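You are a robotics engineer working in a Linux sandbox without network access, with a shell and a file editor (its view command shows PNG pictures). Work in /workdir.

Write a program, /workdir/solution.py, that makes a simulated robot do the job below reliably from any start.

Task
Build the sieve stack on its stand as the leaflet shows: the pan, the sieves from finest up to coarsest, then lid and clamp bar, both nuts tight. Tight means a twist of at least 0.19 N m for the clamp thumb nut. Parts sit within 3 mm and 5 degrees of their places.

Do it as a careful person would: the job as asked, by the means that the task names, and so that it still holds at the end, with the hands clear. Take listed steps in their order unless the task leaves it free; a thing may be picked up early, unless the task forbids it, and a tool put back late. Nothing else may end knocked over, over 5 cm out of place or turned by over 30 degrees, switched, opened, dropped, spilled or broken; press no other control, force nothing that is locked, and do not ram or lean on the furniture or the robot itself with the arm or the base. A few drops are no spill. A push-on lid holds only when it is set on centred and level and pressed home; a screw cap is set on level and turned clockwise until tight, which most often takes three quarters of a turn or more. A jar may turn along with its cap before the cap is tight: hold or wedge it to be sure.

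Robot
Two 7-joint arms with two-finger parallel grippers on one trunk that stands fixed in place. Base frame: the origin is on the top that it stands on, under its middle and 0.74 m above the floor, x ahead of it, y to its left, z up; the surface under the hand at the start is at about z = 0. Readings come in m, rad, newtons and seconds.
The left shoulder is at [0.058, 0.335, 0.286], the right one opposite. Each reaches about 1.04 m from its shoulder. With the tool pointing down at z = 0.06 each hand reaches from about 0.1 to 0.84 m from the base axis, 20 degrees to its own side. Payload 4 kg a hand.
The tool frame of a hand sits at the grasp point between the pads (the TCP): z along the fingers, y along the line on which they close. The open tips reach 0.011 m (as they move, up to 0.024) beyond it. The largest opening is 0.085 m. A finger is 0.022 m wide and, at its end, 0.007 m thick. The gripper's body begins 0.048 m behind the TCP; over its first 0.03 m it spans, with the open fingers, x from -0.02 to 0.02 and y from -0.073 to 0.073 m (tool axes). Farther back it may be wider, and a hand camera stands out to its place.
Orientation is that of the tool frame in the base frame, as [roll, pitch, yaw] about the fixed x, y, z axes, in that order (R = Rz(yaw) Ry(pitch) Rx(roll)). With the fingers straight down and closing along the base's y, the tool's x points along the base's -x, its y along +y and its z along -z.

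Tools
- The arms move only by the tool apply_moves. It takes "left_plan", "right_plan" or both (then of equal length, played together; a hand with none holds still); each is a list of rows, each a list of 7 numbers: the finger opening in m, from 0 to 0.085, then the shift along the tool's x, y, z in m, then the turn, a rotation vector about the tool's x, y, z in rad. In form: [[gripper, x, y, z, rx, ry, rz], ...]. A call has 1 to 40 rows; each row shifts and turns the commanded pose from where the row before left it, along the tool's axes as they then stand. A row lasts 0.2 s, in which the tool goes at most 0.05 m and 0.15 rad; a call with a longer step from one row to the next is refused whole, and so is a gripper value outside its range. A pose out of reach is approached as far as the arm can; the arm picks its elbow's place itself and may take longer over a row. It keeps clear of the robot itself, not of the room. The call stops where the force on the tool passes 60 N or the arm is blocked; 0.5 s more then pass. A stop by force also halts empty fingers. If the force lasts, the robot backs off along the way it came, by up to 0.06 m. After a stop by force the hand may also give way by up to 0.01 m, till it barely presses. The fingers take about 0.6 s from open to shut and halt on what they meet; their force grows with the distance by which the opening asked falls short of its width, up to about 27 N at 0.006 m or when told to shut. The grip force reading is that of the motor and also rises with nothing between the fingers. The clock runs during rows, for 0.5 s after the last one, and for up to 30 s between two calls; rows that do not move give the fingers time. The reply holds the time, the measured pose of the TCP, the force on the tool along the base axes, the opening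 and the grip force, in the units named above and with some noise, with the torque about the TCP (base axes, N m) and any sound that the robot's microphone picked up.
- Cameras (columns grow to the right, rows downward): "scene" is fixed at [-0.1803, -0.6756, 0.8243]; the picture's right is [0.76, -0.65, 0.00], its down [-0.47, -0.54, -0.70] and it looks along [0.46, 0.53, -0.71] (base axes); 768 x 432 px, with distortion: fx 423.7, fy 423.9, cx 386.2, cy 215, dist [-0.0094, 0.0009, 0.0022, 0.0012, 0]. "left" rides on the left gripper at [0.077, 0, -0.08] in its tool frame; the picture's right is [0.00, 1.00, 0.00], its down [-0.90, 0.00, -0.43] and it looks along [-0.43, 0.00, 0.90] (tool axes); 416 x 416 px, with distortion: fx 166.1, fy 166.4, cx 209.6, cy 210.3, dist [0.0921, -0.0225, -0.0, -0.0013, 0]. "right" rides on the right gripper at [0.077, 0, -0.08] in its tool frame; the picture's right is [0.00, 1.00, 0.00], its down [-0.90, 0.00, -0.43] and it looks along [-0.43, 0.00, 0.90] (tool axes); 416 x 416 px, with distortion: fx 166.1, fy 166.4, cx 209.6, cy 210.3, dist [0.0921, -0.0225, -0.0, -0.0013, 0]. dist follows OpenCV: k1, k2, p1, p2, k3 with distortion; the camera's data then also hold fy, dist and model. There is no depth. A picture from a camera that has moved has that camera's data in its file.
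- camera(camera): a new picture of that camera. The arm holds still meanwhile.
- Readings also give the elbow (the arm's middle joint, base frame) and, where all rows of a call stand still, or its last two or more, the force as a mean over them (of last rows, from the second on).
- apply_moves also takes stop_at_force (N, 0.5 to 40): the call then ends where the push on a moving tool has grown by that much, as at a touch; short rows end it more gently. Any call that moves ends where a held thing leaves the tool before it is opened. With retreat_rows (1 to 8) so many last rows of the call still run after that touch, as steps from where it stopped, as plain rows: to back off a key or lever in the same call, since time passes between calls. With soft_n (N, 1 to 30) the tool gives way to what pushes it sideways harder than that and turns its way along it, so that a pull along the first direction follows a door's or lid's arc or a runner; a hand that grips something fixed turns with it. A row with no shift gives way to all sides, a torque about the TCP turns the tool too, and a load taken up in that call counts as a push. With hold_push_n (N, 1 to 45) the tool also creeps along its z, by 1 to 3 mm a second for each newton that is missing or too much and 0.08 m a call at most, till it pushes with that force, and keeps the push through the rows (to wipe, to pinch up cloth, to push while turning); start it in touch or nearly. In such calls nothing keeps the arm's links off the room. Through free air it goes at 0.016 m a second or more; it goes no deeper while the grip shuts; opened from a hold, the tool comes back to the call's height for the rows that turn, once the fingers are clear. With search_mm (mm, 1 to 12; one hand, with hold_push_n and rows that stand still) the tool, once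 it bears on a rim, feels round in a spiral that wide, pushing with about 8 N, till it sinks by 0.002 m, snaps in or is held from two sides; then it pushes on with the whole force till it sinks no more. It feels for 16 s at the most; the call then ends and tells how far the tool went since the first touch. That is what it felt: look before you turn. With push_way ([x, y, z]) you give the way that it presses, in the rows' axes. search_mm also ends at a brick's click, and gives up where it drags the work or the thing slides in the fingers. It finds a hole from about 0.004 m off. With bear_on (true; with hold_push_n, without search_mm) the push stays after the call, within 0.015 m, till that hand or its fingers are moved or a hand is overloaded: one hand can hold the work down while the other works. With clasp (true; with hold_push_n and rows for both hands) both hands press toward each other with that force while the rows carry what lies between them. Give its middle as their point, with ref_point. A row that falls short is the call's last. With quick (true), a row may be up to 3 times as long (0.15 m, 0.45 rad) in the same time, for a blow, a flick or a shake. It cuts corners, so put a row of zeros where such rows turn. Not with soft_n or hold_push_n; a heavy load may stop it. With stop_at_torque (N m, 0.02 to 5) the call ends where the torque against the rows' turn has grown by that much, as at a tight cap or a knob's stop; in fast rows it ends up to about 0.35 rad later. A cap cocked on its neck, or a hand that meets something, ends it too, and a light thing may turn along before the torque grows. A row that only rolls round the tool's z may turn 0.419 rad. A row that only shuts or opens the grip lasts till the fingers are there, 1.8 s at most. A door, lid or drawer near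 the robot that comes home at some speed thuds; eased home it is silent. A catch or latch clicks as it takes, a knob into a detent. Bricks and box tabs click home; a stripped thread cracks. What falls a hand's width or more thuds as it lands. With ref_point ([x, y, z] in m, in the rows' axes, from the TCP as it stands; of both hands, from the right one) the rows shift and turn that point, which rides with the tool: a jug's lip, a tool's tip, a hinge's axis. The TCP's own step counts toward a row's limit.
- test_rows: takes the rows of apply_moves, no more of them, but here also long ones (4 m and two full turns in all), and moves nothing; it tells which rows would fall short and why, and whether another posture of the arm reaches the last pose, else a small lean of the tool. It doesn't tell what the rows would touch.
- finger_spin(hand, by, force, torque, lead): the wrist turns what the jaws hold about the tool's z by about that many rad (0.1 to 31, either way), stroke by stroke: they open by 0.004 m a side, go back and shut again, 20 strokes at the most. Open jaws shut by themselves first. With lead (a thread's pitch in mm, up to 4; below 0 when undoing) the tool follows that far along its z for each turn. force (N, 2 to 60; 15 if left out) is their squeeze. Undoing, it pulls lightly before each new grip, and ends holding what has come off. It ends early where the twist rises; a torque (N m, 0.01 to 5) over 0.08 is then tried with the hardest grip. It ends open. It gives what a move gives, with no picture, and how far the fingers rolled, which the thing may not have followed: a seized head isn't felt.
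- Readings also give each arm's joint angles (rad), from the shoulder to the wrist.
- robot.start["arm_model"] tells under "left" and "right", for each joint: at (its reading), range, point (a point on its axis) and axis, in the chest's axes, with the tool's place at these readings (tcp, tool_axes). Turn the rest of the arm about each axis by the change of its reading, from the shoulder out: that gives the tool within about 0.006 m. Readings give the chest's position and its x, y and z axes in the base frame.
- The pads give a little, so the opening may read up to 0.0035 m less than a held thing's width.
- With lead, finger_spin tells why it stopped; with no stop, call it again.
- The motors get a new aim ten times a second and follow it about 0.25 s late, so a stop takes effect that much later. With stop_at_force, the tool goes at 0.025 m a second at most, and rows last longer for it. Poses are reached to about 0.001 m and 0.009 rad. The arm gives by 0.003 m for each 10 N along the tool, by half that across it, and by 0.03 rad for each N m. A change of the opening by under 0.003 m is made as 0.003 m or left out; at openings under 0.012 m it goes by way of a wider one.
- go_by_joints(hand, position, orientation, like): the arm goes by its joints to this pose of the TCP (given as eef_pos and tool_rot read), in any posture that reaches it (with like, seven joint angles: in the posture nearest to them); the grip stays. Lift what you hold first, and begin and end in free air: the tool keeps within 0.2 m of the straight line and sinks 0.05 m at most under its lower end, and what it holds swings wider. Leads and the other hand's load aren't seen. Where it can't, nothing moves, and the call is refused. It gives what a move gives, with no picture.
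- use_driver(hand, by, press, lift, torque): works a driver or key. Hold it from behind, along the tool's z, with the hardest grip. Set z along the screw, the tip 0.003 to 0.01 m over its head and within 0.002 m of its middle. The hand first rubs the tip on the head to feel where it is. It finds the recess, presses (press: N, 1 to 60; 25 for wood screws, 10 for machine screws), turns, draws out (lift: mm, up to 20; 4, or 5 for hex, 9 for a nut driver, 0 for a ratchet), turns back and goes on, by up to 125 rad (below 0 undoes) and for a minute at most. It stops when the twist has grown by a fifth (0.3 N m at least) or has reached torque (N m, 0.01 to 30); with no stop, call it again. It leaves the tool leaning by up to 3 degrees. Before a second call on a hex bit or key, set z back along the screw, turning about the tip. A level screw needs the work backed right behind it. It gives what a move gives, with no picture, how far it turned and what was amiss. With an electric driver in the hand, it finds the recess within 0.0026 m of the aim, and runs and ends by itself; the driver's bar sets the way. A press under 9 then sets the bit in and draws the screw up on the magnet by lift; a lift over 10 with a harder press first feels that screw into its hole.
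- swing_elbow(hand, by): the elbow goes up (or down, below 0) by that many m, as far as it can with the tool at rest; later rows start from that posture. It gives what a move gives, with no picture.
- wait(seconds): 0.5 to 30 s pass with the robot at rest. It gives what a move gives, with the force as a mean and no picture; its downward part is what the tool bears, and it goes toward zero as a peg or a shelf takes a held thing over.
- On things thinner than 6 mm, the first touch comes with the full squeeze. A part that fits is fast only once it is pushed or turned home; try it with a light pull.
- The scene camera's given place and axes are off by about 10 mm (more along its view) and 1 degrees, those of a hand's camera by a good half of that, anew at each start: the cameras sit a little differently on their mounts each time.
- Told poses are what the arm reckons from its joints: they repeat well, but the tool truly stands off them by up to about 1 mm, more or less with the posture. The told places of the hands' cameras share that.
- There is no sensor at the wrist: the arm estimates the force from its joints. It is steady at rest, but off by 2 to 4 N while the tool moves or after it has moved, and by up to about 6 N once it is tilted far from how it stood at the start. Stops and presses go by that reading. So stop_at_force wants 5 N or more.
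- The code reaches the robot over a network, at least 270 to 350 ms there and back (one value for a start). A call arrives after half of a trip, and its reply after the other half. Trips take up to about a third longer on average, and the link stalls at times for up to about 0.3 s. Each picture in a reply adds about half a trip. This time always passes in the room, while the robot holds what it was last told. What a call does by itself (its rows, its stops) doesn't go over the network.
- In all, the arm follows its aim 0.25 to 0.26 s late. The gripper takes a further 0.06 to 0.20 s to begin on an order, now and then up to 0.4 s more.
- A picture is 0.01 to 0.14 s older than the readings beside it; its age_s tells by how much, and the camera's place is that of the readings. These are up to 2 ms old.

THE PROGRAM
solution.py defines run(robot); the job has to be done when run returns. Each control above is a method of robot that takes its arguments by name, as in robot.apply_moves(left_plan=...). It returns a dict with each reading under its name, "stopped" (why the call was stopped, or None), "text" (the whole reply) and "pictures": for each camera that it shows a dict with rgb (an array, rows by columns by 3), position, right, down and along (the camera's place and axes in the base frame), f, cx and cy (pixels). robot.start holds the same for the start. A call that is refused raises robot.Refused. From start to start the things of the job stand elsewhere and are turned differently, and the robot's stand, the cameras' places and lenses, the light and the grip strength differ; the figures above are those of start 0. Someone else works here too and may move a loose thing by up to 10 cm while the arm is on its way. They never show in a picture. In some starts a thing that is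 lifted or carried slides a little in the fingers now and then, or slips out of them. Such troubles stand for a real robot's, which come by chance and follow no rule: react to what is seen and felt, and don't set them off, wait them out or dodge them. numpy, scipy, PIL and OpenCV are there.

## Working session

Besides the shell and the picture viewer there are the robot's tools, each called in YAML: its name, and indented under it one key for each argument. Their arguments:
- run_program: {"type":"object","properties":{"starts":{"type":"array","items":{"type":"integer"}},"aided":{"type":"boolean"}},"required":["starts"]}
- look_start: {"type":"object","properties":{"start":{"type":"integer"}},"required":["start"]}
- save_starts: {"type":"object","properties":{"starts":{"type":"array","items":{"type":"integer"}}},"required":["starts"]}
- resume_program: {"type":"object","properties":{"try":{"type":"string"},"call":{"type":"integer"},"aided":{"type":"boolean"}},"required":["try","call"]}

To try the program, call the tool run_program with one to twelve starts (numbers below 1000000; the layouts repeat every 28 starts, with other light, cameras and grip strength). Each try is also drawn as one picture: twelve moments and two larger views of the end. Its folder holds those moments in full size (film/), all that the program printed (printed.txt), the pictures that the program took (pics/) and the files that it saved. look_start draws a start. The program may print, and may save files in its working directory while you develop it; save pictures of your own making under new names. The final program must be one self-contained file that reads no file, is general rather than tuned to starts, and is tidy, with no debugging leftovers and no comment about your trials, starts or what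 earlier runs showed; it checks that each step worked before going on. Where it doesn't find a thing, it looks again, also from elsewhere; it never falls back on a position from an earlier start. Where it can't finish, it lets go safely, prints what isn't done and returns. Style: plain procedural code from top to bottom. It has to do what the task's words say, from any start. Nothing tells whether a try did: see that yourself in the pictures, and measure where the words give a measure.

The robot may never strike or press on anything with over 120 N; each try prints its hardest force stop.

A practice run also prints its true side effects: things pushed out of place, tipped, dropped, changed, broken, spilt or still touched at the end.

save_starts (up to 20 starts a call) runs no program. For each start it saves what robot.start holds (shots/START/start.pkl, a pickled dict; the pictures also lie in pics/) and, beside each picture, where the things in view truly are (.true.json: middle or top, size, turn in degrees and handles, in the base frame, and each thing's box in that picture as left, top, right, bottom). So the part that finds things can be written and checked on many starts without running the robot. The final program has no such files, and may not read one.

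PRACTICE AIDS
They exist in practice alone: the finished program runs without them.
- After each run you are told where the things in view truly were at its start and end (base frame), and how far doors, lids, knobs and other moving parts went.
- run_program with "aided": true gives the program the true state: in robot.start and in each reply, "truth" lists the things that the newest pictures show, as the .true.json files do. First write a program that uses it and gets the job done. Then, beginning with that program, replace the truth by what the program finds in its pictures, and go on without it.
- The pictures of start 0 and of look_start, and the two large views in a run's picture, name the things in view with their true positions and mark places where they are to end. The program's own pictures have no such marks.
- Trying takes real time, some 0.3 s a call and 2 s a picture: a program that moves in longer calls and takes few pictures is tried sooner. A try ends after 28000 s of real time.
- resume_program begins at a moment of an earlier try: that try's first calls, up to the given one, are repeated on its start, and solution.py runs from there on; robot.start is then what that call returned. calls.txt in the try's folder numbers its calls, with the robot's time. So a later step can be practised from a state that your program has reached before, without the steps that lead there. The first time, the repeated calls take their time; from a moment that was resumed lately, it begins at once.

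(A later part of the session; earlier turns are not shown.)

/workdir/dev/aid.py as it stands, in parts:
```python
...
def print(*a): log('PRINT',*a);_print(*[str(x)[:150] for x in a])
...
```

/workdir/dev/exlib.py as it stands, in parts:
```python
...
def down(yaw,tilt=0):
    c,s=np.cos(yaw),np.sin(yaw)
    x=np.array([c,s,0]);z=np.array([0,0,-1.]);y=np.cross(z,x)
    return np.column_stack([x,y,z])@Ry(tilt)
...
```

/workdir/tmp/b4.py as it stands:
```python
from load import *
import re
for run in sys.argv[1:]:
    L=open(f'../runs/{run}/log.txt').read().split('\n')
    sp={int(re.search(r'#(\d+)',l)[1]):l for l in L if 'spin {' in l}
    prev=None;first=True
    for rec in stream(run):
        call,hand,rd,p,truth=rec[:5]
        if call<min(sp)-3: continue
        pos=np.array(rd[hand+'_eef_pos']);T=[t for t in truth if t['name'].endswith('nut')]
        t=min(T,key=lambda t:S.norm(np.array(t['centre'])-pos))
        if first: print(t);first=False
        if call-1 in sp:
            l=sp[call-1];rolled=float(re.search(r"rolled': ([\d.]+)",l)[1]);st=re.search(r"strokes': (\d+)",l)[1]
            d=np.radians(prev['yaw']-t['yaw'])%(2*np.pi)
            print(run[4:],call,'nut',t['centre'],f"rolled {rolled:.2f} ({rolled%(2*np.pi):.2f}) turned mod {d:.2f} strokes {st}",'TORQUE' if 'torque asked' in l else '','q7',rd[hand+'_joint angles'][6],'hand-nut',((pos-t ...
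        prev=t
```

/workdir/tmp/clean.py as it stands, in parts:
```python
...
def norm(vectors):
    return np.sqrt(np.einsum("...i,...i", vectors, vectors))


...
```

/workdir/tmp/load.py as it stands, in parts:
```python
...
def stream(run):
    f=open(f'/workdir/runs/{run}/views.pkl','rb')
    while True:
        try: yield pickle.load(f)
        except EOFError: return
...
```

run_program:
  starts: [11,13,15,24,27,10,25,16]
  aided: true

```text
start 11: the program ran to its end; ended at 1635 s after 752 calls; force stops 0; side effects: none; picture: runs/017_start11/film.png
truly, at the start (base frame, m): sieve stand middle [0.461, 0.07, 0.117], turned 4.0 degrees; receiver pan middle [0.96, -0.065, 0.014], turned -148.0 degrees; small test sieve middle [0.386, -0.218, 0.014], turned 173.0 degrees; small test sieve middle [0.782, 0.018, 0.014], turned -12.0 degrees; small test sieve middle [0.066, -0.152, 0.014], turned -56.0 degrees; small test sieve middle [0.553, -0.229, 0.014], turned -179.0 degrees; small test sieve middle [0.127, 0.023, 0.014], turned 4.0 degrees; small test sieve middle [0.736, -0.181, 0.014], turned 114.0 degrees; small test sieve middle [0.262, 0.038, 0.014], turned 3.0 degrees; small test sieve middle [0.648, 0.04, 0.014], turned 0.0 degrees; sieve lid middle [-0.018, 0.163, 0.016], turned -109.0 degrees; clamp bar middle [0.469, -0.048, 0.006], turned -3.0 degrees; clamp thumb nut middle [0.232, -0.232, 0.008], turned -32.0 degrees; clamp thumb nut middle [0.274, -0.161, 0.008], turned -110.0 degrees; leaflet middle [0.808, 0.267, 0.133], turned 3.0 degrees
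truly, at the end (base frame, m): sieve stand middle [0.461, 0.07, 0.117], turned 4.0 degrees; receiver pan middle [0.462, 0.07, 0.027], turned 159.0 degrees; small test sieve middle [0.462, 0.07, 0.047], turned 149.0 degrees; small test sieve middle [0.462, 0.07, 0.067], turned 0.0 degrees; small test sieve middle [0.462, 0.069, 0.087], turned 68.0 degrees; small test sieve middle [0.462, 0.07, 0.107], turned 158.0 degrees; small test sieve middle [0.462, 0.07, 0.127], turned -64.0 degrees; small test sieve middle [0.462, 0.07, 0.147], turned 133.0 degrees; small test sieve middle [0.462, 0.07, 0.167], turned 30.0 degrees; small test sieve middle [0.462, 0.07, 0.187], turned 26.0 degrees; sieve lid middle [0.461, 0.07, 0.209], turned 179.0 degrees; clamp bar middle [0.462, 0.07, 0.208], turned -176.0 degrees; clamp thumb nut middle [0.374, 0.064, 0.222], turned -159.0 degrees; clamp thumb nut middle [0.549, 0.076, 0.222], turned 64.0 degrees
the orange isn't where it was seen; trying again
The stack is built and both nuts are tight.

start 13: the program ran to its end; ended at 1713 s after 801 calls; force stops 0; side effects: none; picture: runs/017_start13/film.png
truly, at the start (base frame, m): sieve stand middle [0.413, -0.215, 0.117], turned -90.0 degrees; receiver pan middle [0.188, -0.726, 0.014], turned -73.0 degrees; small test sieve middle [0.126, -0.102, 0.014], turned 153.0 degrees; small test sieve middle [0.436, -0.57, 0.014], turned -66.0 degrees; small test sieve middle [0.153, 0.079, 0.014], turned 110.0 degrees; small test sieve middle [0.197, -0.434, 0.014], turned 97.0 degrees; small test sieve middle [0.39, 0.244, 0.014], turned -91.0 degrees; small test sieve middle [0.282, -0.575, 0.014], turned -103.0 degrees; small test sieve middle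 [0.503, 0.043, 0.014], turned -155.0 degrees; small test sieve middle [0.443, -0.395, 0.014], turned -89.0 degrees; sieve lid middle [0.221, 0.267, 0.016], turned -48.0 degrees; clamp bar middle [0.293, -0.289, 0.006], turned -89.0 degrees; clamp thumb nut middle [0.2, -0.317, 0.008], turned -66.0 degrees; clamp thumb nut middle [0.124, -0.215, 0.008], turned -61.0 degrees; leaflet middle [0.629, -0.384, 0.133], turned -91.0 degrees
truly, at the end (base frame, m): sieve stand middle [0.413, -0.215, 0.117], turned -90.0 degrees; receiver pan middle [0.413, -0.215, 0.027], turned 77.0 degrees; small test sieve middle [0.414, -0.215, 0.047], turned -50.0 degrees; small test sieve middle [0.413, -0.215, 0.067], turned 6.0 degrees; small test sieve middle [0.413, -0.215, 0.087], turned -51.0 degrees; small test sieve middle [0.413, -0.215, 0.107], turned 0.0 degrees; small test sieve middle [0.412, -0.215, 0.127], turned -110.0 degrees; small test sieve middle [0.413, -0.215, 0.147], turned 48.0 degrees; small test sieve middle [0.413, -0.214, 0.167], turned -147.0 degrees; small test sieve middle [0.414, -0.215, 0.187], turned -111.0 degrees; sieve lid middle [0.413, -0.214, 0.209], turned -107.0 degrees; clamp bar middle [0.413, -0.214, 0.208], turned -90.0 degrees; clamp thumb nut middle [0.413, -0.127, 0.222], turned 78.0 degrees; clamp thumb nut middle [0.412, -0.303, 0.222], turned 130.0 degrees
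the first nut slipped out of the fingers; trying again
The stack is built and both nuts are tight.

start 15: the program ran to its end; ended at 1567 s after 710 calls; force stops 0; side effects: none; picture: runs/017_start15/film.png
truly, at the start (base frame, m): sieve stand middle [0.407, -0.002, 0.117], turned -87.0 degrees; receiver pan middle [0.354, -0.488, 0.014], turned 164.0 degrees; small test sieve middle [0.23, 0.181, 0.014], turned -87.0 degrees; small test sieve middle [0.4, -0.333, 0.014], turned -76.0 degrees; small test sieve middle [0.201, 0.314, 0.014], turned -83.0 degrees; small test sieve middle [0.18, -0.035, 0.014], turned -112.0 degrees; small test sieve middle [0.461, 0.335, 0.014], turned -73.0 degrees; small test sieve middle [0.197, -0.39, 0.014], turned -17.0 degrees; small test sieve middle [0.386, 0.191, 0.014], turned -90.0 degrees; small test sieve middle [0.416, -0.182, 0.014], turned -91.0 degrees; sieve lid middle [0.232, 0.501, 0.016], turned 69.0 degrees; clamp bar middle [0.289, -0.023, 0.006], turned -89.0 degrees; clamp thumb nut middle [0.235, 0.077, 0.008], turned -25.0 degrees; clamp thumb nut middle [0.134, -0.153, 0.008], turned 19.0 degrees; leaflet middle [0.615, -0.204, 0.133], turned -87.0 degrees
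truly, at the end (base frame, m): sieve stand middle [0.407, -0.002, 0.117], turned -87.0 degrees; receiver pan middle [0.407, -0.002, 0.027], turned -58.0 degrees; small test sieve middle [0.408, -0.001, 0.047], turned -57.0 degrees; small test sieve middle [0.408, -0.002, 0.067], turned 13.0 degrees; small test sieve middle [0.408, -0.001, 0.087], turned -174.0 degrees; small test sieve middle [0.408, -0.001, 0.107], turned -22.0 degrees; small test sieve middle [0.408, -0.002, 0.127], turned -70.0 degrees; small test sieve middle [0.408, -0.002, 0.147], turned 100.0 degrees; small test sieve middle [0.407, -0.002, 0.167], turned -96.0 degrees; small test sieve middle [0.408, -0.001, 0.187], turned -126.0 degrees; sieve lid middle [0.407, -0.001, 0.209], turned 43.0 degrees; clamp bar middle [0.407, -0.001, 0.208], turned 93.0 degrees; clamp thumb nut middle [0.403, 0.086, 0.222], turned 154.0 degrees; clamp thumb nut middle [0.411, -0.09, 0.222], turned 174.0 degrees
The stack is built and both nuts are tight.

start 24: the program ran to its end; ended at 1673 s after 737 calls; force stops 0; side effects: none; picture: runs/017_start24/film.png
truly, at the start (base frame, m): sieve stand middle [0.403, -0.018, 0.117], turned -87.0 degrees; receiver pan middle [0.302, -0.535, 0.014], turned 71.0 degrees; small test sieve middle [0.128, 0.152, 0.014], turned -37.0 degrees; small test sieve middle [0.434, -0.347, 0.014], turned -82.0 degrees; small test sieve middle [0.284, 0.256, 0.014], turned -81.0 degrees; small test sieve middle [0.075, -0.156, 0.014], turned 63.0 degrees; small test sieve middle [0.462, 0.309, 0.014], turned 84.0 degrees; small test sieve middle [0.217, -0.312, 0.014], turned 179.0 degrees; small test sieve middle [0.461, 0.169, 0.014],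 turned 95.0 degrees; small test sieve middle [0.412, -0.202, 0.014], turned -90.0 degrees; sieve lid middle [0.292, 0.485, 0.016], turned 58.0 degrees; clamp bar middle [0.279, -0.01, 0.006], turned -89.0 degrees; clamp thumb nut middle [0.192, -0.075, 0.008], turned 164.0 degrees; clamp thumb nut middle [0.15, 0.04, 0.008], turned 113.0 degrees; leaflet middle [0.625, -0.236, 0.133], turned -95.0 degrees
truly, at the end (base frame, m): sieve stand middle [0.403, -0.018, 0.117], turned -87.0 degrees; small test sieve middle [0.404, -0.019, 0.047], turned -31.0 degrees; small test sieve middle [0.404, -0.019, 0.087], turned -82.0 degrees; small test sieve middle [0.403, -0.018, 0.127], turned 54.0 degrees; small test sieve middle [0.403, -0.018, 0.167], turned 144.0 degrees; sieve lid middle [0.403, -0.018, 0.209], turned 46.0 degrees; clamp bar middle [0.403, -0.018, 0.208], turned 94.0 degrees; clamp thumb nut middle [0.408, -0.106, 0.222], turned 5.0 degrees
The stack is built and both nuts are tight.

start 27: the program ran to its end; ended at 1642 s after 720 calls; force stops 0; side effects: none; picture: runs/017_start27/film.png
truly, at the start (base frame, m): sieve stand middle [0.353, 0.069, 0.117], turned -3.0 degrees; receiver pan middle [0.836, -0.153, 0.014], turned 54.0 degrees; small test sieve middle [0.172, -0.1, 0.014], turned 0.0 degrees; small test sieve middle [0.689, 0.102, 0.014], turned -85.0 degrees; small test sieve middle [0.045, -0.137, 0.014], turned -3.0 degrees; small test sieve middle [0.531, -0.162, 0.014], turned 19.0 degrees; small test sieve middle [0.116, 0.178, 0.014], turned -104.0 degrees; small test sieve middle [0.673, -0.156, 0.014], turned -5.0 degrees; small test sieve middle [0.149, 0.032, 0.014], turned 1.0 degrees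; small test sieve middle [0.544, 0.022, 0.014], turned -5.0 degrees; sieve lid middle [-0.141, 0.034, 0.016], turned 94.0 degrees; clamp bar middle [0.353, -0.044, 0.006], turned 0.0 degrees; clamp thumb nut middle [0.393, -0.155, 0.008], turned 122.0 degrees; clamp thumb nut middle [0.282, -0.144, 0.008], turned -102.0 degrees; leaflet middle [0.648, 0.299, 0.133], turned -2.0 degrees
truly, at the end (base frame, m): sieve stand middle [0.353, 0.069, 0.117], turned -3.0 degrees; receiver pan middle [0.353, 0.069, 0.027], turned 175.0 degrees; small test sieve middle [0.353, 0.069, 0.047], turned -89.0 degrees; small test sieve middle [0.353, 0.069, 0.067], turned -26.0 degrees; small test sieve middle [0.353, 0.07, 0.087], turned 95.0 degrees; small test sieve middle [0.353, 0.07, 0.107], turned 80.0 degrees; small test sieve middle [0.353, 0.07, 0.127], turned -53.0 degrees; small test sieve middle [0.354, 0.071, 0.147], turned -30.0 degrees; small test sieve middle [0.354, 0.07, 0.167], turned 95.0 degrees; small test sieve middle [0.354, 0.071, 0.187], turned -15.0 degrees; sieve lid middle [0.353, 0.07, 0.209], turned -74.0 degrees; clamp bar middle [0.353, 0.07, 0.208], turned -3.0 degrees; clamp thumb nut middle [0.265, 0.074, 0.222], turned 51.0 degrees; clamp thumb nut middle [0.441, 0.065, 0.222], turned 85.0 degrees
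the yellow isn't where it was seen; trying again
the black slipped out of the fingers; trying again
The stack is built and both nuts are tight.

start 10: the program ran to its end; ended at 1690 s after 811 calls; force stops 0; side effects: none; picture: runs/017_start10/film.png
truly, at the start (base frame, m): sieve stand middle [0.42, -0.022, 0.117], turned 91.0 degrees; receiver pan middle [0.26, -0.529, 0.014], turned 161.0 degrees; small test sieve middle [0.156, 0.159, 0.014], turned -31.0 degrees; small test sieve middle [0.403, -0.362, 0.014], turned -114.0 degrees; small test sieve middle [0.186, 0.34, 0.014], turned 6.0 degrees; small test sieve middle [0.25, -0.198, 0.014], turned -90.0 degrees; small test sieve middle [0.511, 0.316, 0.014], turned -105.0 degrees; small test sieve middle [0.204, -0.36, 0.014], turned 64.0 degrees; small test sieve middle [0.369, 0.227, 0.014], turned 82.0 degrees; small test sieve middle [0.429, -0.209, 0.014], turned -93.0 degrees; sieve lid middle [0.257, 0.504, 0.016], turned -97.0 degrees; clamp bar middle [0.306, -0.006, 0.006], turned -89.0 degrees; clamp thumb nut middle [0.174, -0.001, 0.008], turned 79.0 degrees; clamp thumb nut middle [0.223, -0.098, 0.008], turned -166.0 degrees; leaflet middle [0.652, -0.281, 0.133], turned -81.0 degrees
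truly, at the end (base frame, m): sieve stand middle [0.42, -0.022, 0.117], turned 91.0 degrees; receiver pan middle [0.42, -0.023, 0.027], turned 155.0 degrees; small test sieve middle [0.42, -0.022, 0.047], turned -25.0 degrees; small test sieve middle [0.42, -0.022, 0.067], turned 20.0 degrees; small test sieve middle [0.42, -0.022, 0.087], turned 11.0 degrees; small test sieve middle [0.421, -0.022, 0.107], turned -115.0 degrees; small test sieve middle [0.42, -0.021, 0.127], turned -26.0 degrees; small test sieve middle [0.42, -0.022, 0.147], turned -67.0 degrees; small test sieve middle [0.42, -0.022, 0.167], turned 102.0 degrees; small test sieve middle [0.42, -0.022, 0.187], turned 2.0 degrees; sieve lid middle [0.421, -0.022, 0.209], turned -126.0 degrees; clamp bar middle [0.42, -0.022, 0.208], turned -88.0 degrees; clamp thumb nut middle [0.418, 0.066, 0.222], turned -113.0 degrees; clamp thumb nut middle [0.422, -0.11, 0.222], turned 87.0 degrees
the lid doesn't sit right; trying again
The stack is built and both nuts are tight.

start 25: the program ran to its end; ended at 1638 s after 793 calls; force stops 0; side effects: none; picture: runs/017_start25/film.png
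truly, at the start (base frame, m): sieve stand middle [0.405, -0.01, 0.117], turned -90.0 degrees; receiver pan middle [0.385, -0.532, 0.014], turned 162.0 degrees; small test sieve middle [0.122, 0.072, 0.014], turned 5.0 degrees; small test sieve middle [0.453, -0.348, 0.014], turned 61.0 degrees; small test sieve middle [0.14, 0.206, 0.014], turned -94.0 degrees; small test sieve middle [0.155, -0.201, 0.014], turned 85.0 degrees; small test sieve middle [0.368, 0.311, 0.014], turned 20.0 degrees; small test sieve middle [0.275, -0.358, 0.014], turned 133.0 degrees; small test sieve middle [0.316, 0.165, 0.014], turned -92.0 degrees; small test sieve middle [0.395, -0.195, 0.014], turned -87.0 degrees; sieve lid middle [0.29, 0.474, 0.016], turned 38.0 degrees; clamp bar middle [0.29, -0.014, 0.006], turned -91.0 degrees; clamp thumb nut middle [0.251, -0.154, 0.008], turned -116.0 degrees; clamp thumb nut middle [0.187, -0.071, 0.008], turned 86.0 degrees; leaflet middle [0.659, -0.303, 0.133], turned -84.0 degrees
truly, at the end (base frame, m): sieve stand middle [0.405, -0.01, 0.117], turned -90.0 degrees; receiver pan middle [0.405, -0.01, 0.027], turned -137.0 degrees; small test sieve middle [0.405, -0.01, 0.047], turned 9.0 degrees; small test sieve middle [0.405, -0.01, 0.067], turned 133.0 degrees; small test sieve middle [0.406, -0.01, 0.087], turned -90.0 degrees; small test sieve middle [0.405, -0.011, 0.107], turned 169.0 degrees; small test sieve middle [0.406, -0.01, 0.127], turned 68.0 degrees; small test sieve middle [0.405, -0.01, 0.147], turned 111.0 degrees; small test sieve middle [0.405, -0.01, 0.167], turned -100.0 degrees; small test sieve middle [0.405, -0.01, 0.187], turned -36.0 degrees; sieve lid middle [0.405, -0.009, 0.209], turned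 9.0 degrees; clamp bar middle [0.405, -0.009, 0.208], turned -90.0 degrees; clamp thumb nut middle [0.405, 0.078, 0.222], turned 75.0 degrees; clamp thumb nut middle [0.405, -0.098, 0.222], turned -42.0 degrees
the pan isn't where it was seen; trying again
The stack is built and both nuts are tight.

start 16: the program ran to its end; ended at 1679 s after 749 calls; force stops 0; side effects: none; picture: runs/017_start16/film.png
truly, at the start (base frame, m): sieve stand middle [0.389, 0.061, 0.117], turned 4.0 degrees; receiver pan middle [0.824, -0.111, 0.014], turned -12.0 degrees; small test sieve middle [0.169, -0.134, 0.014], turned 7.0 degrees; small test sieve middle [0.783, 0.117, 0.014], turned 81.0 degrees; small test sieve middle [0.026, -0.212, 0.014], turned -93.0 degrees; small test sieve middle [0.458, -0.207, 0.014], turned -39.0 degrees; small test sieve middle [0.009, 0.144, 0.014], turned -8.0 degrees; small test sieve middle [0.615, -0.133, 0.014], turned 12.0 degrees; small test sieve middle [0.148, 0.156, 0.014], turned 0.0 degrees; small test sieve middle [0.618, 0.057, 0.014], turned 43.0 degrees; sieve lid middle [-0.162, -0.053, 0.016], turned 130.0 degrees; clamp bar middle [0.351, -0.067, 0.006], turned 0.0 degrees; clamp thumb nut middle [0.137, 0.025, 0.008], turned 88.0 degrees; clamp thumb nut middle [0.265, -0.151, 0.008], turned -132.0 degrees; leaflet middle [0.653, 0.305, 0.133], turned 0.0 degrees
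truly, at the end (base frame, m): sieve stand middle [0.389, 0.061, 0.117], turned 4.0 degrees; receiver pan middle [0.389, 0.062, 0.027], turned 18.0 degrees; small test sieve middle [0.388, 0.062, 0.047], turned 54.0 degrees; small test sieve middle [0.387, 0.062, 0.067], turned -178.0 degrees; small test sieve middle [0.388, 0.061, 0.087], turned 127.0 degrees; small test sieve middle [0.388, 0.061, 0.107], turned -62.0 degrees; small test sieve middle [0.388, 0.062, 0.127], turned -76.0 degrees; small test sieve middle [0.389, 0.061, 0.147], turned 1.0 degrees; small test sieve middle [0.389, 0.061, 0.167], turned -62.0 degrees; small test sieve middle [0.389, 0.061, 0.187], turned 68.0 degrees; sieve lid middle [0.388, 0.062, 0.209], turned 104.0 degrees; clamp bar middle [0.389, 0.061, 0.208], turned 4.0 degrees; clamp thumb nut middle [0.477, 0.067, 0.222], turned -85.0 degrees; clamp thumb nut middle [0.301, 0.055, 0.222], turned 152.0 degrees
the white isn't where it was seen; trying again
The stack is built and both nuts are tight.
```

```bash
cd /workdir
grep -n -B14 -A32 "RAISED the lid doesn't sit" runs/017_start10/log.txt | cut -c1-190 | head -70
```

```text
237-  845.7 #472    grip m 0.97 err [ 0.1  0.1 -0. ] tilt 0
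238-  847.8 #473 pick_up lid right hold 0 lean 0.6 w 0.0218 off [-0.0138  0.      0.0381] q [ 1.28  1.13  0.    0.77 -0.26  0.68  0.45] cpu 0.3
239-  855.3 #477    fit find_top ring d [-0.1  0.1  0. ] r [0. 0. 0.] m 0.96 seen 1.00 err [-0.4  0.2  0.5] tilt 0
240-  860.1 #480    grip m 0.85 err [-0.5 -0.4  0.8] tilt 0
241-  864.7 #482 lower False at [ 0.4207 -0.022   0.2067] - aim [ 0.2 -0.2 -0.3] F [-0.9  0.4 -0.9] cpu 0.0
242-  864.7 #483    grip m 0.81 err [-0.5 -0.5 -0.1] tilt 0
243-  866.3 #485    grip m 0.83 err [-0.4 -0.7 -0.2] tilt 0
244-  866.3 #485 line_up [ 0.17  0.09 -0.21] [ 0.0003 -0.002   0.0029] F [-1.1  0.8 -0.9] cpu 0.2
245-  869.7 #486    touch
246-  869.7 #486 lower True at [ 0.421  -0.0219  0.1943] - aim [ 0.5 -0.   8.3] F [-0.6  0.4 -0.2] cpu 0.0
247-  869.7 #487    grip m 0.83 err [-0.5 -0.   0.2] tilt 0
248-  869.7 #488    grip m 0.84 err [-0.4 -0.1  0.2] tilt 0
249-  869.7 #488 line_up [ 0.32 -0.25 -0.5 ] [ 0.0016 -0.0033  0.0032] F [-0.6  0.4 -0.2] cpu 0.1
250-  872.0 #490    fit check_seat lid d [0.3 0.2 0. ] r [-0.048  0.012 -0.004] m 0.84 seen 0.73 err [-0.2  1.1 -0. ] tilt 0
251:  872.0 #490 install RAISED the lid doesn't sit right
252-  872.0 #490 PRINT the lid doesn't sit right; trying again
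253-  883.3 #497    fit lies_on_stack lid d [0.4 0.3 0.5] r [-0.001 -0.012  0.018] m 0.92 seen 0.79 err [-0.5  0.5  0.5] tilt 0
254-  884.9 #498 lies_on_stack lid True cpu 0.2
255-  887.2 #501    fit track lid d [0.3 0.  0. ] r [0. 0. 0.] m 0.91 seen 0.90 err [0.  0.5 0.5] tilt 0
256-  891.2 #503    fit track lid d [-0.2  0.1  0. ] r [0. 0. 0.] m 0.93 seen 0.78 err [-0.2  0.6  0.5] tilt 0
257-  896.2 #507    fit take_hold lid d [-0. -0.  0.] r [0. 0. 0.] m 0.91 seen 0.69 err [ 0.5 -0.1  0.5] tilt 0
258-  896.2 #507    grip m 0.91 err [ 0.5 -0.1  0.5] tilt 0
259-  898.2 #508 pick_up lid right hold 0 lean 0.0 w 0.0218 off [-0.0002 -0.      0.037 ] q [ 0.71  0.41 -0.    1.36  0.    1.37  0.1 ] cpu 0.2
260-  900.0 #510    fit find_top ring d [0.3 0.  0. ] r [0. 0. 0.] m 0.79 seen 1.00 err [-0.1  0.2  0.5] tilt 0
261-  902.4 #512    grip m 0.92 err [0.6 0.6 0.7] tilt 0
262-  907.0 #514 lower False at [ 0.4205 -0.0228  0.2066] - aim [-0.2 -1.  -0.4] F [-1.5 -1.4 -0.4] cpu 0.0
263-  907.0 #515    grip m 0.92 err [ 0.3 -0.   0.6] tilt 0
264-  908.6 #517    grip m 0.91 err [ 0.1 -0.1  0.6] tilt 0
265-  910.1 #519    grip m 0.92 err [0.3 0.6 0.2] tilt 0
266-  911.7 #521    grip m 0.92 err [0.2 0.5 0.1] tilt 0
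267-  911.7 #521 line_up [-0.43  0.24  0.09] [-0.0005 -0.0006  0.0012] F [-1.2 -1.  -0.5] cpu 0.3
268-  914.9 #522    touch
269-  914.9 #522 lower True at [ 0.421  -0.0213  0.1945] - aim [0.4 0.5 8.5] F [-0.2 -1.5  1.2] cpu 0.0
270-  914.9 #523    grip m 0.93 err [-0.1  0.4  0.5] tilt 0
271-  914.9 #524    grip m 0.92 err [-0.1  0.5  0.5] tilt 0
272-  917.0 #526    grip m 0.94 err [0.3 0.6 0.1] tilt 0
273-  918.6 #528    grip m 0.92 err [0.6 0.4 1.1] tilt 0
274-  920.1 #530    grip m 0.90 err [0.  0.4 0.4] tilt 0
275-  920.1 #530 line_up [ 0.67  0.2  -0.6 ] [-0.0001 -0.0002  0.0011] F [ 0.4 -0.9  0.4] cpu 0.3
276-  922.1 #532    fit check_seat lid d [0.4 0.5 0. ] r [-0.001 -0.006 -0.014] m 0.93 seen 0.76 err [-0.3  0.7  0. ] tilt 0
277-  924.0 #533 install DONE lid cpu 1.4
278-  931.6 #538    fit track bar d [-0.4  1.4  0. ] r [ 0.     0.    -0.001] m 0.97 seen 1.00 err [-0.1  0.3  0. ] tilt 0
279-  934.8 #540    fit track bar d [-0.1 -0.4  0. ] r [0. 0. 0.] m 0.95 seen 1.00 err [-0.2 -0.1 -0. ] tilt 0
280-  940.3 #544    fit take_hold bar d [ 0.  -0.5  0. ] r [0. 0. 0.] m 0.85 seen 0.78 err [-0.8 -0.7  0. ] tilt 0
281-  940.3 #544    grip m 0.85 err [-0.8 -0.7  0. ] tilt 0
282-  942.4 #545 pick_up bar right hold 2 lean -0.4 w 0.0358 off [-0.0376  0.      0.045 ] q [1.11 0.81 0.   1.43 0.19 1.27 0.38] cpu 0.3
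283-  951.6 #550    grip m 0.68 err [ 0.4  0.  -0.3] tilt 0
```

```bash
cd /workdir/tmp && python b4.py 017_start11 017_start13 017_start15 017_start24 017_start27 017_start10 017_start25 017_start16 2>&1 | grep -v -E "rolled 12.01|^\{" | cut -c1-150; grep -h "spin {" ../runs/017_start*/log.txt | grep -o "'stopped': [^,]*" | sort | uniq -c
```

```text
start11 674 nut [0.549, 0.076, 0.222] rolled 1.68 (1.68) turned mod 1.69 strokes 2  q7 -2.004 hand-nut [ 0.5 -0.7 21.2] w 0.0391 rot [-3.14 -0.   -1.4
start11 718 nut [0.374, 0.064, 0.222] rolled 3.37 (3.37) turned mod 3.40 strokes 4 TORQUE q7 -0.752 hand-nut [-0.1  0.5 20.9] w 0.0395 rot [-3.14  0. 
start11 728 nut [0.549, 0.076, 0.222] rolled 3.02 (3.02) turned mod 3.04 strokes 4 TORQUE q7 -0.393 hand-nut [ 0.4  0.3 20.9] w 0.0399 rot [3.14 0.   
start11 739 nut [0.374, 0.064, 0.222] rolled 0.04 (0.04) turned mod 0.09 strokes 2 TORQUE q7 -0.305 hand-nut [ 0.2  0.8 21.4] w 0.0399 rot [-3.14 -0. 
start11 749 nut [0.549, 0.076, 0.222] rolled 0.51 (0.51) turned mod 0.00 strokes 2 TORQUE q7 -0.372 hand-nut [ 0.2  0.  21.3] w 0.0399 rot [-3.14  0. 
start13 726 nut [0.413, -0.127, 0.223] rolled 1.68 (1.68) turned mod 1.69 strokes 2  q7 -2.101 hand-nut [-0.2  0.6 20.6] w 0.0392 rot [ 3.14  0.   -1.
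start13 767 nut [0.412, -0.303, 0.222] rolled 3.39 (3.39) turned mod 3.28 strokes 4 TORQUE q7 -0.688 hand-nut [-0.7  0.7 20.8] w 0.0392 rot [-3.14  0.
start13 777 nut [0.413, -0.127, 0.222] rolled 2.97 (2.97) turned mod 3.04 strokes 3 TORQUE q7 -1.995 hand-nut [-0.2  0.9 20.6] w 0.0392 rot [-3.14 -0.
start13 788 nut [0.412, -0.303, 0.222] rolled 0.38 (0.38) turned mod 0.02 strokes 2 TORQUE q7 -0.74 hand-nut [-0.9  0.9 21.1] w 0.04 rot [ 3.14 -0.   
start13 798 nut [0.413, -0.127, 0.222] rolled 0.00 (0.00) turned mod 6.27 strokes 2 TORQUE q7 -0.049 hand-nut [ 0.   0.4 21.1] w 0.0392 rot [3.14 0.  
start15 630 nut [0.403, 0.086, 0.222] rolled 1.68 (1.68) turned mod 1.68 strokes 2  q7 1.909 hand-nut [ 0.7  0.3 21.3] w 0.0393 rot [-3.14 -0.   -2.98
start15 674 nut [0.411, -0.09, 0.222] rolled 3.46 (3.46) turned mod 3.60 strokes 4 TORQUE q7 0.082 hand-nut [ 0.2  0.5 21.4] w 0.0403 rot [ 3.14 -0.  
start15 685 nut [0.403, 0.086, 0.222] rolled 3.86 (3.86) turned mod 3.02 strokes 4 TORQUE q7 0.482 hand-nut [ 0.   1.  20.9] w 0.0403 rot [ 3.14 -0.  
start15 696 nut [0.411, -0.09, 0.222] rolled 3.26 (3.26) turned mod 0.02 strokes 4 TORQUE q7 0.548 hand-nut [ 0.2  0.4 20.8] w 0.0403 rot [ 3.14 -0.01
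start15 707 nut [0.403, 0.086, 0.222] rolled 0.02 (0.02) turned mod 0.00 strokes 2 TORQUE q7 0.175 hand-nut [-0.5  0.8 20.5] w 0.0393 rot [ 3.14  0.  
start24 659 nut [0.398, 0.07, 0.222] rolled 1.68 (1.68) turned mod 1.68 strokes 2  q7 -1.876 hand-nut [-0.6 -0.3 21.6] w 0.0392 rot [-3.14  0.   -1.15
start24 702 nut [0.408, -0.106, 0.222] rolled 3.44 (3.44) turned mod 3.35 strokes 4 TORQUE q7 -0.742 hand-nut [-0.1  0.1 21.9] w 0.0396 rot [ 3.14  0.
start24 713 nut [0.398, 0.07, 0.222] rolled 3.16 (3.16) turned mod 3.02 strokes 3 TORQUE q7 -2.299 hand-nut [-0.3  0.2 21. ] w 0.04 rot [-3.14  0.01 -
start24 724 nut [0.408, -0.106, 0.222] rolled 0.04 (0.04) turned mod 0.03 strokes 2 TORQUE q7 -0.798 hand-nut [-0.9  0.  21.3] w 0.04 rot [ 3.14 -0.  
start24 734 nut [0.398, 0.07, 0.222] rolled 0.21 (0.21) turned mod 6.27 strokes 2 TORQUE q7 -0.302 hand-nut [-0.2 -0.4 21.6] w 0.04 rot [-3.14  0.    
start27 643 nut [0.441, 0.064, 0.222] rolled 1.68 (1.68) turned mod 1.68 strokes 2  q7 -2.066 hand-nut [ 0.  -0.5 21.7] w 0.0392 rot [ 3.14  0.   -1.4
start27 686 nut [0.265, 0.074, 0.222] rolled 3.02 (3.02) turned mod 3.37 strokes 4 TORQUE q7 -1.033 hand-nut [-0.6  0.4 21.7] w 0.0403 rot [-3.14 -0. 
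start27 696 nut [0.441, 0.064, 0.222] rolled 3.63 (3.63) turned mod 3.00 strokes 4 TORQUE q7 -0.607 hand-nut [-0.3  0.5 21.4] w 0.04 rot [-3.14  0.   
start27 707 nut [0.265, 0.074, 0.222] rolled 3.54 (3.54) turned mod 0.05 strokes 4 TORQUE q7 -0.627 hand-nut [ 1.   0.8 20.5] w 0.0396 rot [3.14 0.   
start27 717 nut [0.441, 0.065, 0.222] rolled 0.04 (0.04) turned mod 0.02 strokes 2 TORQUE q7 -0.124 hand-nut [ 0.3 -0.1 21. ] w 0.04 rot [-3.14  0.   
start10 730 nut [0.418, 0.066, 0.222] rolled 1.68 (1.68) turned mod 1.69 strokes 2  q7 -2.091 hand-nut [ 0.2 -1.1 21.8] w 0.039 rot [-3.14 -0.   -1.41
start10 774 nut [0.422, -0.11, 0.222] rolled 2.76 (2.76) turned mod 2.95 strokes 3 TORQUE q7 -2.203 hand-nut [ 0.5  0.3 22.5] w 0.0397 rot [-3.14  0.0
start10 787 nut [0.418, 0.066, 0.222] rolled 3.07 (3.07) turned mod 3.02 strokes 3 TORQUE q7 1.676 hand-nut [ 0.  -0.3 21.3] w 0.0397 rot [ 3.14 -0.  
start10 798 nut [0.422, -0.11, 0.222] rolled 0.19 (0.19) turned mod 0.05 strokes 2 TORQUE q7 0.494 hand-nut [ 0.   0.8 22.2] w 0.04 rot [-3.14  0.01 -
start10 809 nut [0.418, 0.066, 0.222] rolled 0.04 (0.04) turned mod 6.27 strokes 2 TORQUE q7 0.309 hand-nut [-0.5  1.1 21. ] w 0.0397 rot [ 3.14 -0.  
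start25 714 nut [0.405, 0.078, 0.222] rolled 1.68 (1.68) turned mod 1.68 strokes 2  q7 -1.885 hand-nut [ 0.4 -0.7 21.2] w 0.0392 rot [-3.14 -0.   -1.1
start25 758 nut [0.405, -0.098, 0.222] rolled 3.54 (3.54) turned mod 3.39 strokes 4 TORQUE q7 -0.878 hand-nut [-0.4 -0.1 21.9] w 0.0403 rot [-3.13 -0.
start25 769 nut [0.405, 0.078, 0.222] rolled 3.44 (3.44) turned mod 2.98 strokes 4 TORQUE q7 -0.524 hand-nut [ 0.3  0.  21.7] w 0.0397 rot [ 3.14 -0. 
start25 780 nut [0.405, -0.098, 0.222] rolled 0.04 (0.04) turned mod 0.02 strokes 2 TORQUE q7 -0.197 hand-nut [ 1.2  0.2 21.3] w 0.0397 rot [ 3.14 -0.
start25 790 nut [0.405, 0.078, 0.222] rolled 0.02 (0.02) turned mod 0.02 strokes 2 TORQUE q7 -0.368 hand-nut [ 0.3  0.1 21.4] w 0.04 rot [ 3.14 -0.   
start16 650 nut [0.477, 0.067, 0.222] rolled 1.68 (1.68) turned mod 1.68 strokes 2  q7 -2.023 hand-nut [-0.2 -0.3 21.8] w 0.0403 rot [-3.14  0.   -1.4
start16 694 nut [0.301, 0.055, 0.222] rolled 3.37 (3.37) turned mod 3.37 strokes 4 TORQUE q7 -1.124 hand-nut [-0.5  0.6 21.9] w 0.0395 rot [ 3.14 -0.0
start16 705 nut [0.477, 0.067, 0.222] rolled 6.00 (6.00) turned mod 3.02 strokes 5  q7 -1.677 hand-nut [-1.3  0.6 21.9] w 0.04 rot [-3.14 -0.   -1.02]
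start16 715 nut [0.477, 0.067, 0.222] rolled 0.38 (0.38) turned mod 0.00 strokes 2 TORQUE q7 -0.951 hand-nut [ 0.4  0.  23.3] w 0.0403 rot [ 3.14  0.0
start16 726 nut [0.301, 0.055, 0.222] rolled 0.38 (0.38) turned mod 0.09 strokes 2 TORQUE q7 -0.728 hand-nut [ 1.   0.7 20.6] w 0.0403 rot [ 3.14 -0. 
start16 736 nut [0.477, 0.067, 0.222] rolled 5.32 (5.32) turned mod 0.00 strokes 7  q7 0.553 hand-nut [-0.5 -0.5 22.7] w 0.0403 rot [ 3.14 -0.    1.42
start16 746 nut [0.477, 0.067, 0.222] rolled 0.19 (0.19) turned mod 0.00 strokes 2 TORQUE q7 0.04 hand-nut [-0.8 -0.7 22.5] w 0.0403 rot [-3.14  0.   
     32 'stopped': 'the twist at the wrist rose to the torque asked for'
     58 'stopped': None
```

```bash
cd /workdir && awk '/DONE pan/{f=1} /DONE blue/{f=0} f' runs/017_start16/log.txt | cut -c1-170 | grep -v -E "grip m|touch$" ; echo; awk '/DONE black/{f=1} /DONE white/{f=0} f' runs/017_start27/log.txt | cut -c1-170 | grep -v -E "grip m|touch$"; grep mount_from runs/017_start16/log.txt runs/017_start27/log.txt
```

```text
  257.3 #117 install DONE pan cpu 2.0
  259.5 #119    fit find_top ring d [-0.3 -0.   0. ] r [0. 0. 0.] m 0.93 seen 1.00 err [-0.1  1.1 -0.5] tilt 0
  261.7 #121    fit find_rod rod d [ 1.2 -0.1  0. ] r [0. 0. 0.] m 0.79 seen 1.00 err [1.  0.6 0. ] tilt 0
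  264.2 #123    fit find_rod rod d [ 1.1 -0.1  0. ] r [0. 0. 0.] m 0.96 seen 1.00 err [0.9 0.9 0. ] tilt 0
  264.2 #123 measure_stand right [0.3899 0.0617 0.    ] 0.0681 cpu 0.3
  270.0 #127    fit track ring d [0.3 0.2 0. ] r [0. 0. 0.] m 0.90 seen 0.88 err [ 0.6  0.2 -0.5] tilt 0
  273.3 #129    fit track ring d [-0.1  0.   0. ] r [0. 0. 0.] m 0.90 seen 0.76 err [ 0.5  0.2 -0.5] tilt 0
  278.4 #133    fit take_hold ring d [ 0.9 -0.5  0. ] r [0. 0. 0.] m 0.88 seen 0.58 err [ 0.5 -0.1 -0.5] tilt 0
  280.5 #134 pick_up purple right hold 0 lean 0.0 w 0.0045 off [0.0005 0.0515 0.0363] q [ 1.06  0.29  0.    2.33 -0.    0.52 -1.58] cpu 0.3
  286.6 #138    fit find_top ring d [ 0.2 -0.1  0. ] r [0. 0. 0.] m 0.88 seen 1.00 err [ 0.1  1.  -0.5] tilt 0
  300.5 #142 lower False at [0.3893 0.0611 0.0461] - aim [-0.2 -0.8 -0.9] F [-0.5  0.3 -0.3] cpu 0.0
  305.4 #149 line_up [ 0.19 -0.33  0.03] [-0.0059  0.0017  0.0052] F [ 0.4  0.4 -1.1] cpu 0.3
  308.8 #150 lower True at [0.3896 0.0622 0.0342] - aim [0.1 0.3 8.2] F [ 1.1 -0.7  0.9] cpu 0.0
  314.2 #158 line_up [ 0.68  0.72 -0.48] [0.002  0.002  0.0051] F [ 0.  -0.3 -0.1] cpu 0.3
  316.1 #160    fit check_seat ring d [0.8 1.4 0.7] r [ 0.005 -0.005  0.   ] m 0.90 seen 0.73 err [0.7 1.1 0.2] tilt 0
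  319.2 #161 install DONE purple cpu 2.1
  323.1 #163    fit find_top ring d [-0.5  0.1  0. ] r [0. 0. 0.] m 0.94 seen 1.00 err [ 0.2  1.3 -0.5] tilt 0
  326.1 #165    fit find_rod rod d [-1.2  0.1  0. ] r [0. 0. 0.] m 0.84 seen 1.00 err [-0.3  0.7  0. ] tilt 0
  330.5 #168    fit find_rod rod d [-0.1 -0.1  0. ] r [0. 0. 0.] m 0.82 seen 1.00 err [0.8 0.8 0. ] tilt 0
  330.5 #168 measure_stand right [0.3893 0.0618 0.    ] 0.0693 cpu 0.2
  338.9 #173    fit track ring d [ 0.8 -1.5  0. ] r [0. 0. 0.] m 0.97 seen 1.00 err [ 0.5  0.3 -0.5] tilt 0
  342.1 #175    fit track ring d [ 0.1 -0.   0. ] r [0. 0. 0.] m 0.93 seen 0.88 err [ 0.6  0.2 -0.5] tilt 0
  347.0 #179    fit take_hold ring d [-0.4 -0.6  0. ] r [0. 0. 0.] m 0.94 seen 0.59 err [ 1.  -0.2 -0.5] tilt 0
  349.7 #180 pick_up yellow right hold 1 lean -0.4 w 0.0053 off [ 0.0092 -0.0515  0.0377] q [ 0.54  1.26  0.    0.38 -0.21  1.16 -2.58] cpu 0.3
  356.6 #183    fit find_top ring d [-0.1 -0.4  0. ] r [0. 0. 0.] m 0.94 seen 1.00 err [ 0.1  0.9 -0.5] tilt 0
  370.6 #187 lower False at [0.3902 0.0641 0.0656] - aim [ 0.4  1.7 -1.4] F [ 0.8 -1.3  1.2] cpu 0.0
  370.6 #188 SLID yellow [-0.3 -0.2 -0.7] [ 0.007 -0.005 -0.003] m 0.84 0.93 err [ 1.7  0.1 -0.2] tilt 1
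  372.2 #190 line_up [-0.15  0.02  0.01] [0.0029 0.0045 0.0004] F [-0.1 -0.1  0.9] cpu 0.2
  375.6 #191 lower True at [0.389  0.0621 0.0542] - aim [-0.8 -0.3  8.2] F [ 1.2 -1.2  1.1] cpu 0.0
  381.0 #199 line_up [ 0.57  0.16 -0.11] [0.002  0.0002 0.0007] F [ 0.4 -0.8  0.1] cpu 0.3
  383.1 #201    fit check_seat ring d [-0.6  1.   0.3] r [0.004 0.005 0.005] m 0.91 seen 0.74 err [ 0.7 -0.3 -0.2] tilt 0
  386.6 #202 install DONE yellow cpu 1.7
  389.9 #204    fit find_top ring d [-0.4  0.9  0. ] r [0. 0. 0.] m 0.98 seen 1.00 err [ 0.2  0.7 -0.5] tilt 0
  392.9 #206    fit find_rod rod d [-0.7 -0.2  0. ] r [0. 0. 0.] m 0.77 seen 1.00 err [-0.5  0.5  0. ] tilt 0
  397.3 #209    fit find_rod rod d [0.4 0.1 0. ] r [0. 0. 0.] m 0.90 seen 1.00 err [0.7 0.9 0. ] tilt 0
  397.3 #209 measure_stand right [0.3891 0.0617 0.    ] 0.0682 cpu 0.2
  408.2 #214    fit track ring d [-0.8  0.2  0. ] r [0. 0. 0.] m 0.91 seen 1.00 err [ 0.4  0.7 -0.5] tilt 0
  411.5 #216    fit track ring d [-0.1 -0.5  0. ] r [0. 0. 0.] m 0.92 seen 0.88 err [ 0.4  0.2 -0.5] tilt 0
  416.6 #220    fit take_hold ring d [-0.7  1.3  0. ] r [0. 0. 0.] m 0.88 seen 0.60 err [-0.2  0.6 -0.5] tilt 0
  418.6 #221 pick_up blue right hold 1 lean -0.4 w 0.0039 off [ 0.0101 -0.0515  0.0376] q [ 1.77  0.33 -0.    2.41  0.18  0.79  0.17] cpu 0.3
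  428.6 #225    fit find_top ring d [-0.1 -0.1  0. ] r [0. 0. 0.] m 0.98 seen 1.00 err [ 0.1  0.6 -0.5] tilt 0
  441.7 #229 lower False at [0.3888 0.0611 0.0856] - aim [ 0.2 -1.7 -1.4] F [ 0.9 -0.2  1.4] cpu 0.0
  443.3 #232 line_up [ 0.23 -0.13 -0.2 ] [-0.0039  0.0003 -0.0033] F [ 0.8 -0.2  1.2] cpu 0.2
  446.7 #233 lower True at [0.3883 0.0629 0.0744] - aim [-0.3  0.1  8.4] F [ 1.5 -1.5  1.3] cpu 0.0
  452.3 #241 line_up [0.32 0.49 0.36] [-0.0011  0.     -0.0063] F [ 0.8 -0.6 -0.2] cpu 0.3
  454.3 #243    fit check_seat ring d [ 0.3 -0.   0.4] r [ 0.003 -0.003 -0.02 ] m 0.89 seen 0.76 err [ 1.3 -0.4 -0.1] tilt 0

  635.8 #331 install DONE black cpu 1.9
  638.4 #333    fit find_top ring d [-0.5  0.1  0. ] r [0. 0. 0.] m 0.71 seen 1.00 err [-0.2  1.3 -0.5] tilt 0
  641.2 #335    fit find_rod rod d [-0.2 -0.1  0. ] r [0. 0. 0.] m 0.89 seen 1.00 err [-0.2  1.2  0. ] tilt 0
  644.1 #337    fit find_rod rod d [-0.1  0.2  0. ] r [0. 0. 0.] m 0.93 seen 1.00 err [-0.1  1.9  0. ] tilt 0
  644.1 #337 measure_stand left [0.3528 0.0705 0.    ] -0.0562 cpu 0.2
  652.7 #342    fit track ring d [-1.8 -0.8  0. ] r [0. 0. 0.] m 0.88 seen 0.80 err [-0.2  0.7 -0.5] tilt 0
  655.9 #344    fit track ring d [-0.   0.2  0. ] r [0. 0. 0.] m 0.85 seen 0.76 err [-0.2  0.9 -0.5] tilt 0
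  661.2 #348    fit take_hold ring d [0.3 0.  0. ] r [0. 0. 0.] m 0.83 seen 0.61 err [ 0.   0.5 -0.5] tilt 0
  663.3 #349 pick_up green left hold 0 lean 0.2 w 0.0048 off [-0.0037  0.0515  0.0372] q [ 0.67  1.17 -0.    0.52  0.13  1.29 -0.69] cpu 0.3
  670.2 #353    fit find_top ring d [-0. -0.  0.] r [0. 0. 0.] m 0.70 seen 1.00 err [-0.2  1.2 -0.5] tilt 0
  672.4 #355 SLID green [-0.3 -0.1  0.7] [ 0.004 -0.008  0.001] m 0.79 0.88 err [-0.3 -0.  -0.8] tilt 0
  680.4 #357 lower False at [0.3531 0.0707 0.1477] - aim [ 0.3 -0.3  0.7] F [1.6 0.5 0.5] cpu 0.0
  680.4 #358 line_up [-0.11 -0.34  0.54] [-0.0037 -0.0024 -0.0034] F [1.6 0.5 0.5] cpu 0.1
  683.8 #359 lower True at [0.3535 0.0698 0.1334] - aim [ 0.7 -1.1  7.4] F [ 1.4 -0.9  2.8] cpu 0.0
  687.7 #365 line_up [-0.12  0.03  0.46] [-0.0021 -0.0036 -0.0044] F [ 1.6 -1.1  0.1] cpu 0.2
  689.7 #367    fit check_seat ring d [ 0.3  0.6 -0.2] r [-0.009 -0.013  0.01 ] m 0.89 seen 0.73 err [-0.   1.3 -0.7] tilt 0
  692.9 #368 install DONE green cpu 1.7
  694.9 #370    fit find_top ring d [-0.  -0.1  0. ] r [0. 0. 0.] m 0.94 seen 1.00 err [ 0.1  1.1 -0.5] tilt 0
  697.8 #372    fit find_rod rod d [ 0.2 -0.1  0. ] r [0. 0. 0.] m 0.91 seen 1.00 err [0.1 1.1 0. ] tilt 0
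  701.2 #374    fit find_rod rod d [-0.  -0.4  0. ] r [0. 0. 0.] m 0.94 seen 1.00 err [-0.2  1.5  0. ] tilt 0
  701.2 #374 measure_stand left [0.3529 0.0703 0.    ] -0.0545 cpu 0.2
  709.5 #378    fit track ring d [-1.1 -1.   0. ] r [0. 0. 0.] m 0.96 seen 0.89 err [-0.5  0.7 -0.5] tilt 0
  712.7 #380    fit track ring d [ 0.  -0.2  0. ] r [0. 0. 0.] m 0.96 seen 0.77 err [-0.5  0.5 -0.5] tilt 0
  717.9 #384    fit take_hold ring d [0.1 0.2 0. ] r [0. 0. 0.] m 0.89 seen 0.60 err [-1.1  1.1 -0.5] tilt 0
  719.7 #385 pick_up white left hold 0 lean 0.0 w 0.0041 off [-0.0003  0.0515  0.0365] q [ 1.18  0.41  0.    2.12 -0.    0.62  0.92] cpu 0.3
  728.3 #389    fit find_top ring d [0.2 0.  0. ] r [0. 0. 0.] m 0.92 seen 1.00 err [ 0.3  1.1 -0.5] tilt 0
  731.0 #391 SLID white [-0.5  0.2  1. ] [-0.012 -0.012  0.   ] m 0.75 0.87 err [-1.  -0.2 -1.9] tilt 1
  737.3 #393 lower False at [0.3524 0.0714 0.1672] - aim [-0.8  0.6  0.2] F [-0.1  0.4  0.5] cpu 0.0
  742.2 #400 line_up [ 0.3   0.29 -0.41] [-0.0025 -0.0021 -0.0014] F [ 0.2 -1.4 -0.3] cpu 0.4
  745.7 #401 lower True at [0.3532 0.0711 0.1522] - aim [0.  0.3 6.2] F [ 0.6 -1.   1.6] cpu 0.0
  745.7 #402 SLID white [-0.   0.2 -0.5] [-0.01  -0.003 -0.   ] m 0.67 0.83 err [-1.   0.  -1.1] tilt 0
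  748.0 #405 line_up [-0.43  0.06  0.05] [-0.0038  0.0012 -0.0018] F [ 0.4 -0.3  0.7] cpu 0.2
  750.0 #407    fit check_seat ring d [0.2 0.8 0. ] r [0.    0.    0.001] m 0.82 seen 0.73 err [0.1 1.1 0.5] tilt 0
runs/017_start16/log.txt:  131.6 #57 mount_from 0.25 [ 0.0007  0.0019  0.0112 -0.0047 -0.003  -0.003 ] cpu 1.0
runs/017_start16/log.txt:  181.9 #77 mount_from 0.19 [ 0.0021  0.0062  0.0027 -0.0004  0.0138 -0.0024] cpu 1.0
runs/017_start27/log.txt:   91.9 #41 mount_from 0.11 [ 0.0038  0.0019 -0.001   0.0062  0.0148 -0.0035] cpu 1.0
runs/017_start27/log.txt:  150.0 #67 mount_from 0.25 [ 0.0024  0.0026 -0.0059  0.0052 -0.0002  0.0003] cpu 1.0
```

```bash
cd /workdir/tmp && cat > c3.py <<'E'
from load import *
import glob,os
for run in sys.argv[1:]:
    last={}
    for rec in stream(run):
        T=rec[4] or [];st=[t for t in T if t['name'].endswith('stand')]
        if st: stand=np.array(st[0]['centre'][:2])
        if len(rec[8])<11: continue
        for t in T:
            if t['name'].split()[-1] in('sieve','pan','lid','bar'): last[t['name'][-3:]+str(round(t['centre'][2]/.02-.35))]=(t['centre'][2],np.array(t['centre'][:2])-stand)
    v=sorted(last.values(),key=lambda x:x[0]);print(run[4:],' '.join(f"{1000*d[0]:+.0f}{1000*d[1]:+.0f}" for z,d in v),'max %.1f'%max(1000*S.norm(d) for z,d in v))
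E
python c3.py $(cd ../runs; ls -d 015_start{1,5,7,19} 016_start{0,7,9,18,22,26} 017_*)
```

```text
start1 -1+0 +0+0 +0+1 +0+1 +0+0 +0+1 +1+0 +0+1 -1+0 +0+0 +0+0 max 1.0
start19 +1+0 +0+0 +1+1 +1+1 +1+0 +1+1 +0+0 +1+0 +1+1 +0+1 +0+1 max 1.4
start5 +0+0 +0+1 +0+1 +0+0 +1+1 +0+1 +0+1 +0+1 +0+1 -1+1 +0+0 max 1.4
start7 -1+0 -1+0 -1+0 -1+1 -1+1 +0+1 -1+1 +0+1 -1+1 +0+1 +0+1 max 1.4
start0 +1+0 +1+0 +1+0 +1+0 +1-1 +1+0 +1-1 +0+0 +1+0 +1+0 +1+0 max 1.4
start18 +0+0 +0+0 +0+0 +0+1 +0+0 +0+0 -1+1 -1+0 +0+0 +1+0 +0+1 max 1.4
start22 +0+0 +1+0 +1+0 +0+0 +0+0 +0+1 +0+0 +0+0 +0+1 +1+1 +0+0 max 1.4
start26 +1+0 +1+1 +1+1 +1+1 +2+0 +1+0 +1+0 +1+0 +1+0 +1+0 +1+0 max 2.0
start7 +0+0 +0+0 +0+1 +0+1 +0+1 +1+0 +0+1 +0+0 +0+1 +0+0 +0+1 max 1.0
start9 +1+1 +0+1 +0+1 +0+0 +0+0 +0+1 +0+1 +0+0 +0+0 +0+1 +0+0 max 1.4
start10 +0-1 +0+0 +0+0 +0+0 +1+0 +0+1 +0+0 +0+0 +0+0 +0+0 +1+0 max 1.0
start11 +1+0 +1+0 +1+0 +1-1 +1+0 +1+0 +1+0 +1+0 +1+0 +1+0 +0+0 max 1.4
start13 +0+0 +1+0 +0+0 +0+0 +0+0 -1+0 +0+0 +0+1 +1+0 +0+1 +0+1 max 1.0
start15 +0+0 +1+1 +1+0 +1+1 +1+1 +1+0 +1+0 +0+0 +1+1 +0+1 +0+1 max 1.4
start16 +0+1 -1+1 -2+1 -1+0 -1+0 -1+1 +0+0 +0+0 +0+0 +0+0 -1+1 max 2.2
start24 +1+0 +1-1 +1+0 +1-1 +0-1 +0+0 +1+1 +0+0 +1+0 +0+0 +0+0 max 1.4
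start25 +0+0 +0+0 +0+0 +1+0 +0-1 +1+0 +0+0 +0+0 +0+0 +0+1 +0+1 max 1.0
start27 +0+0 +0+0 +0+0 +0+1 +0+1 +0+1 +1+2 +1+1 +1+2 +0+1 +0+1 max 2.2
```

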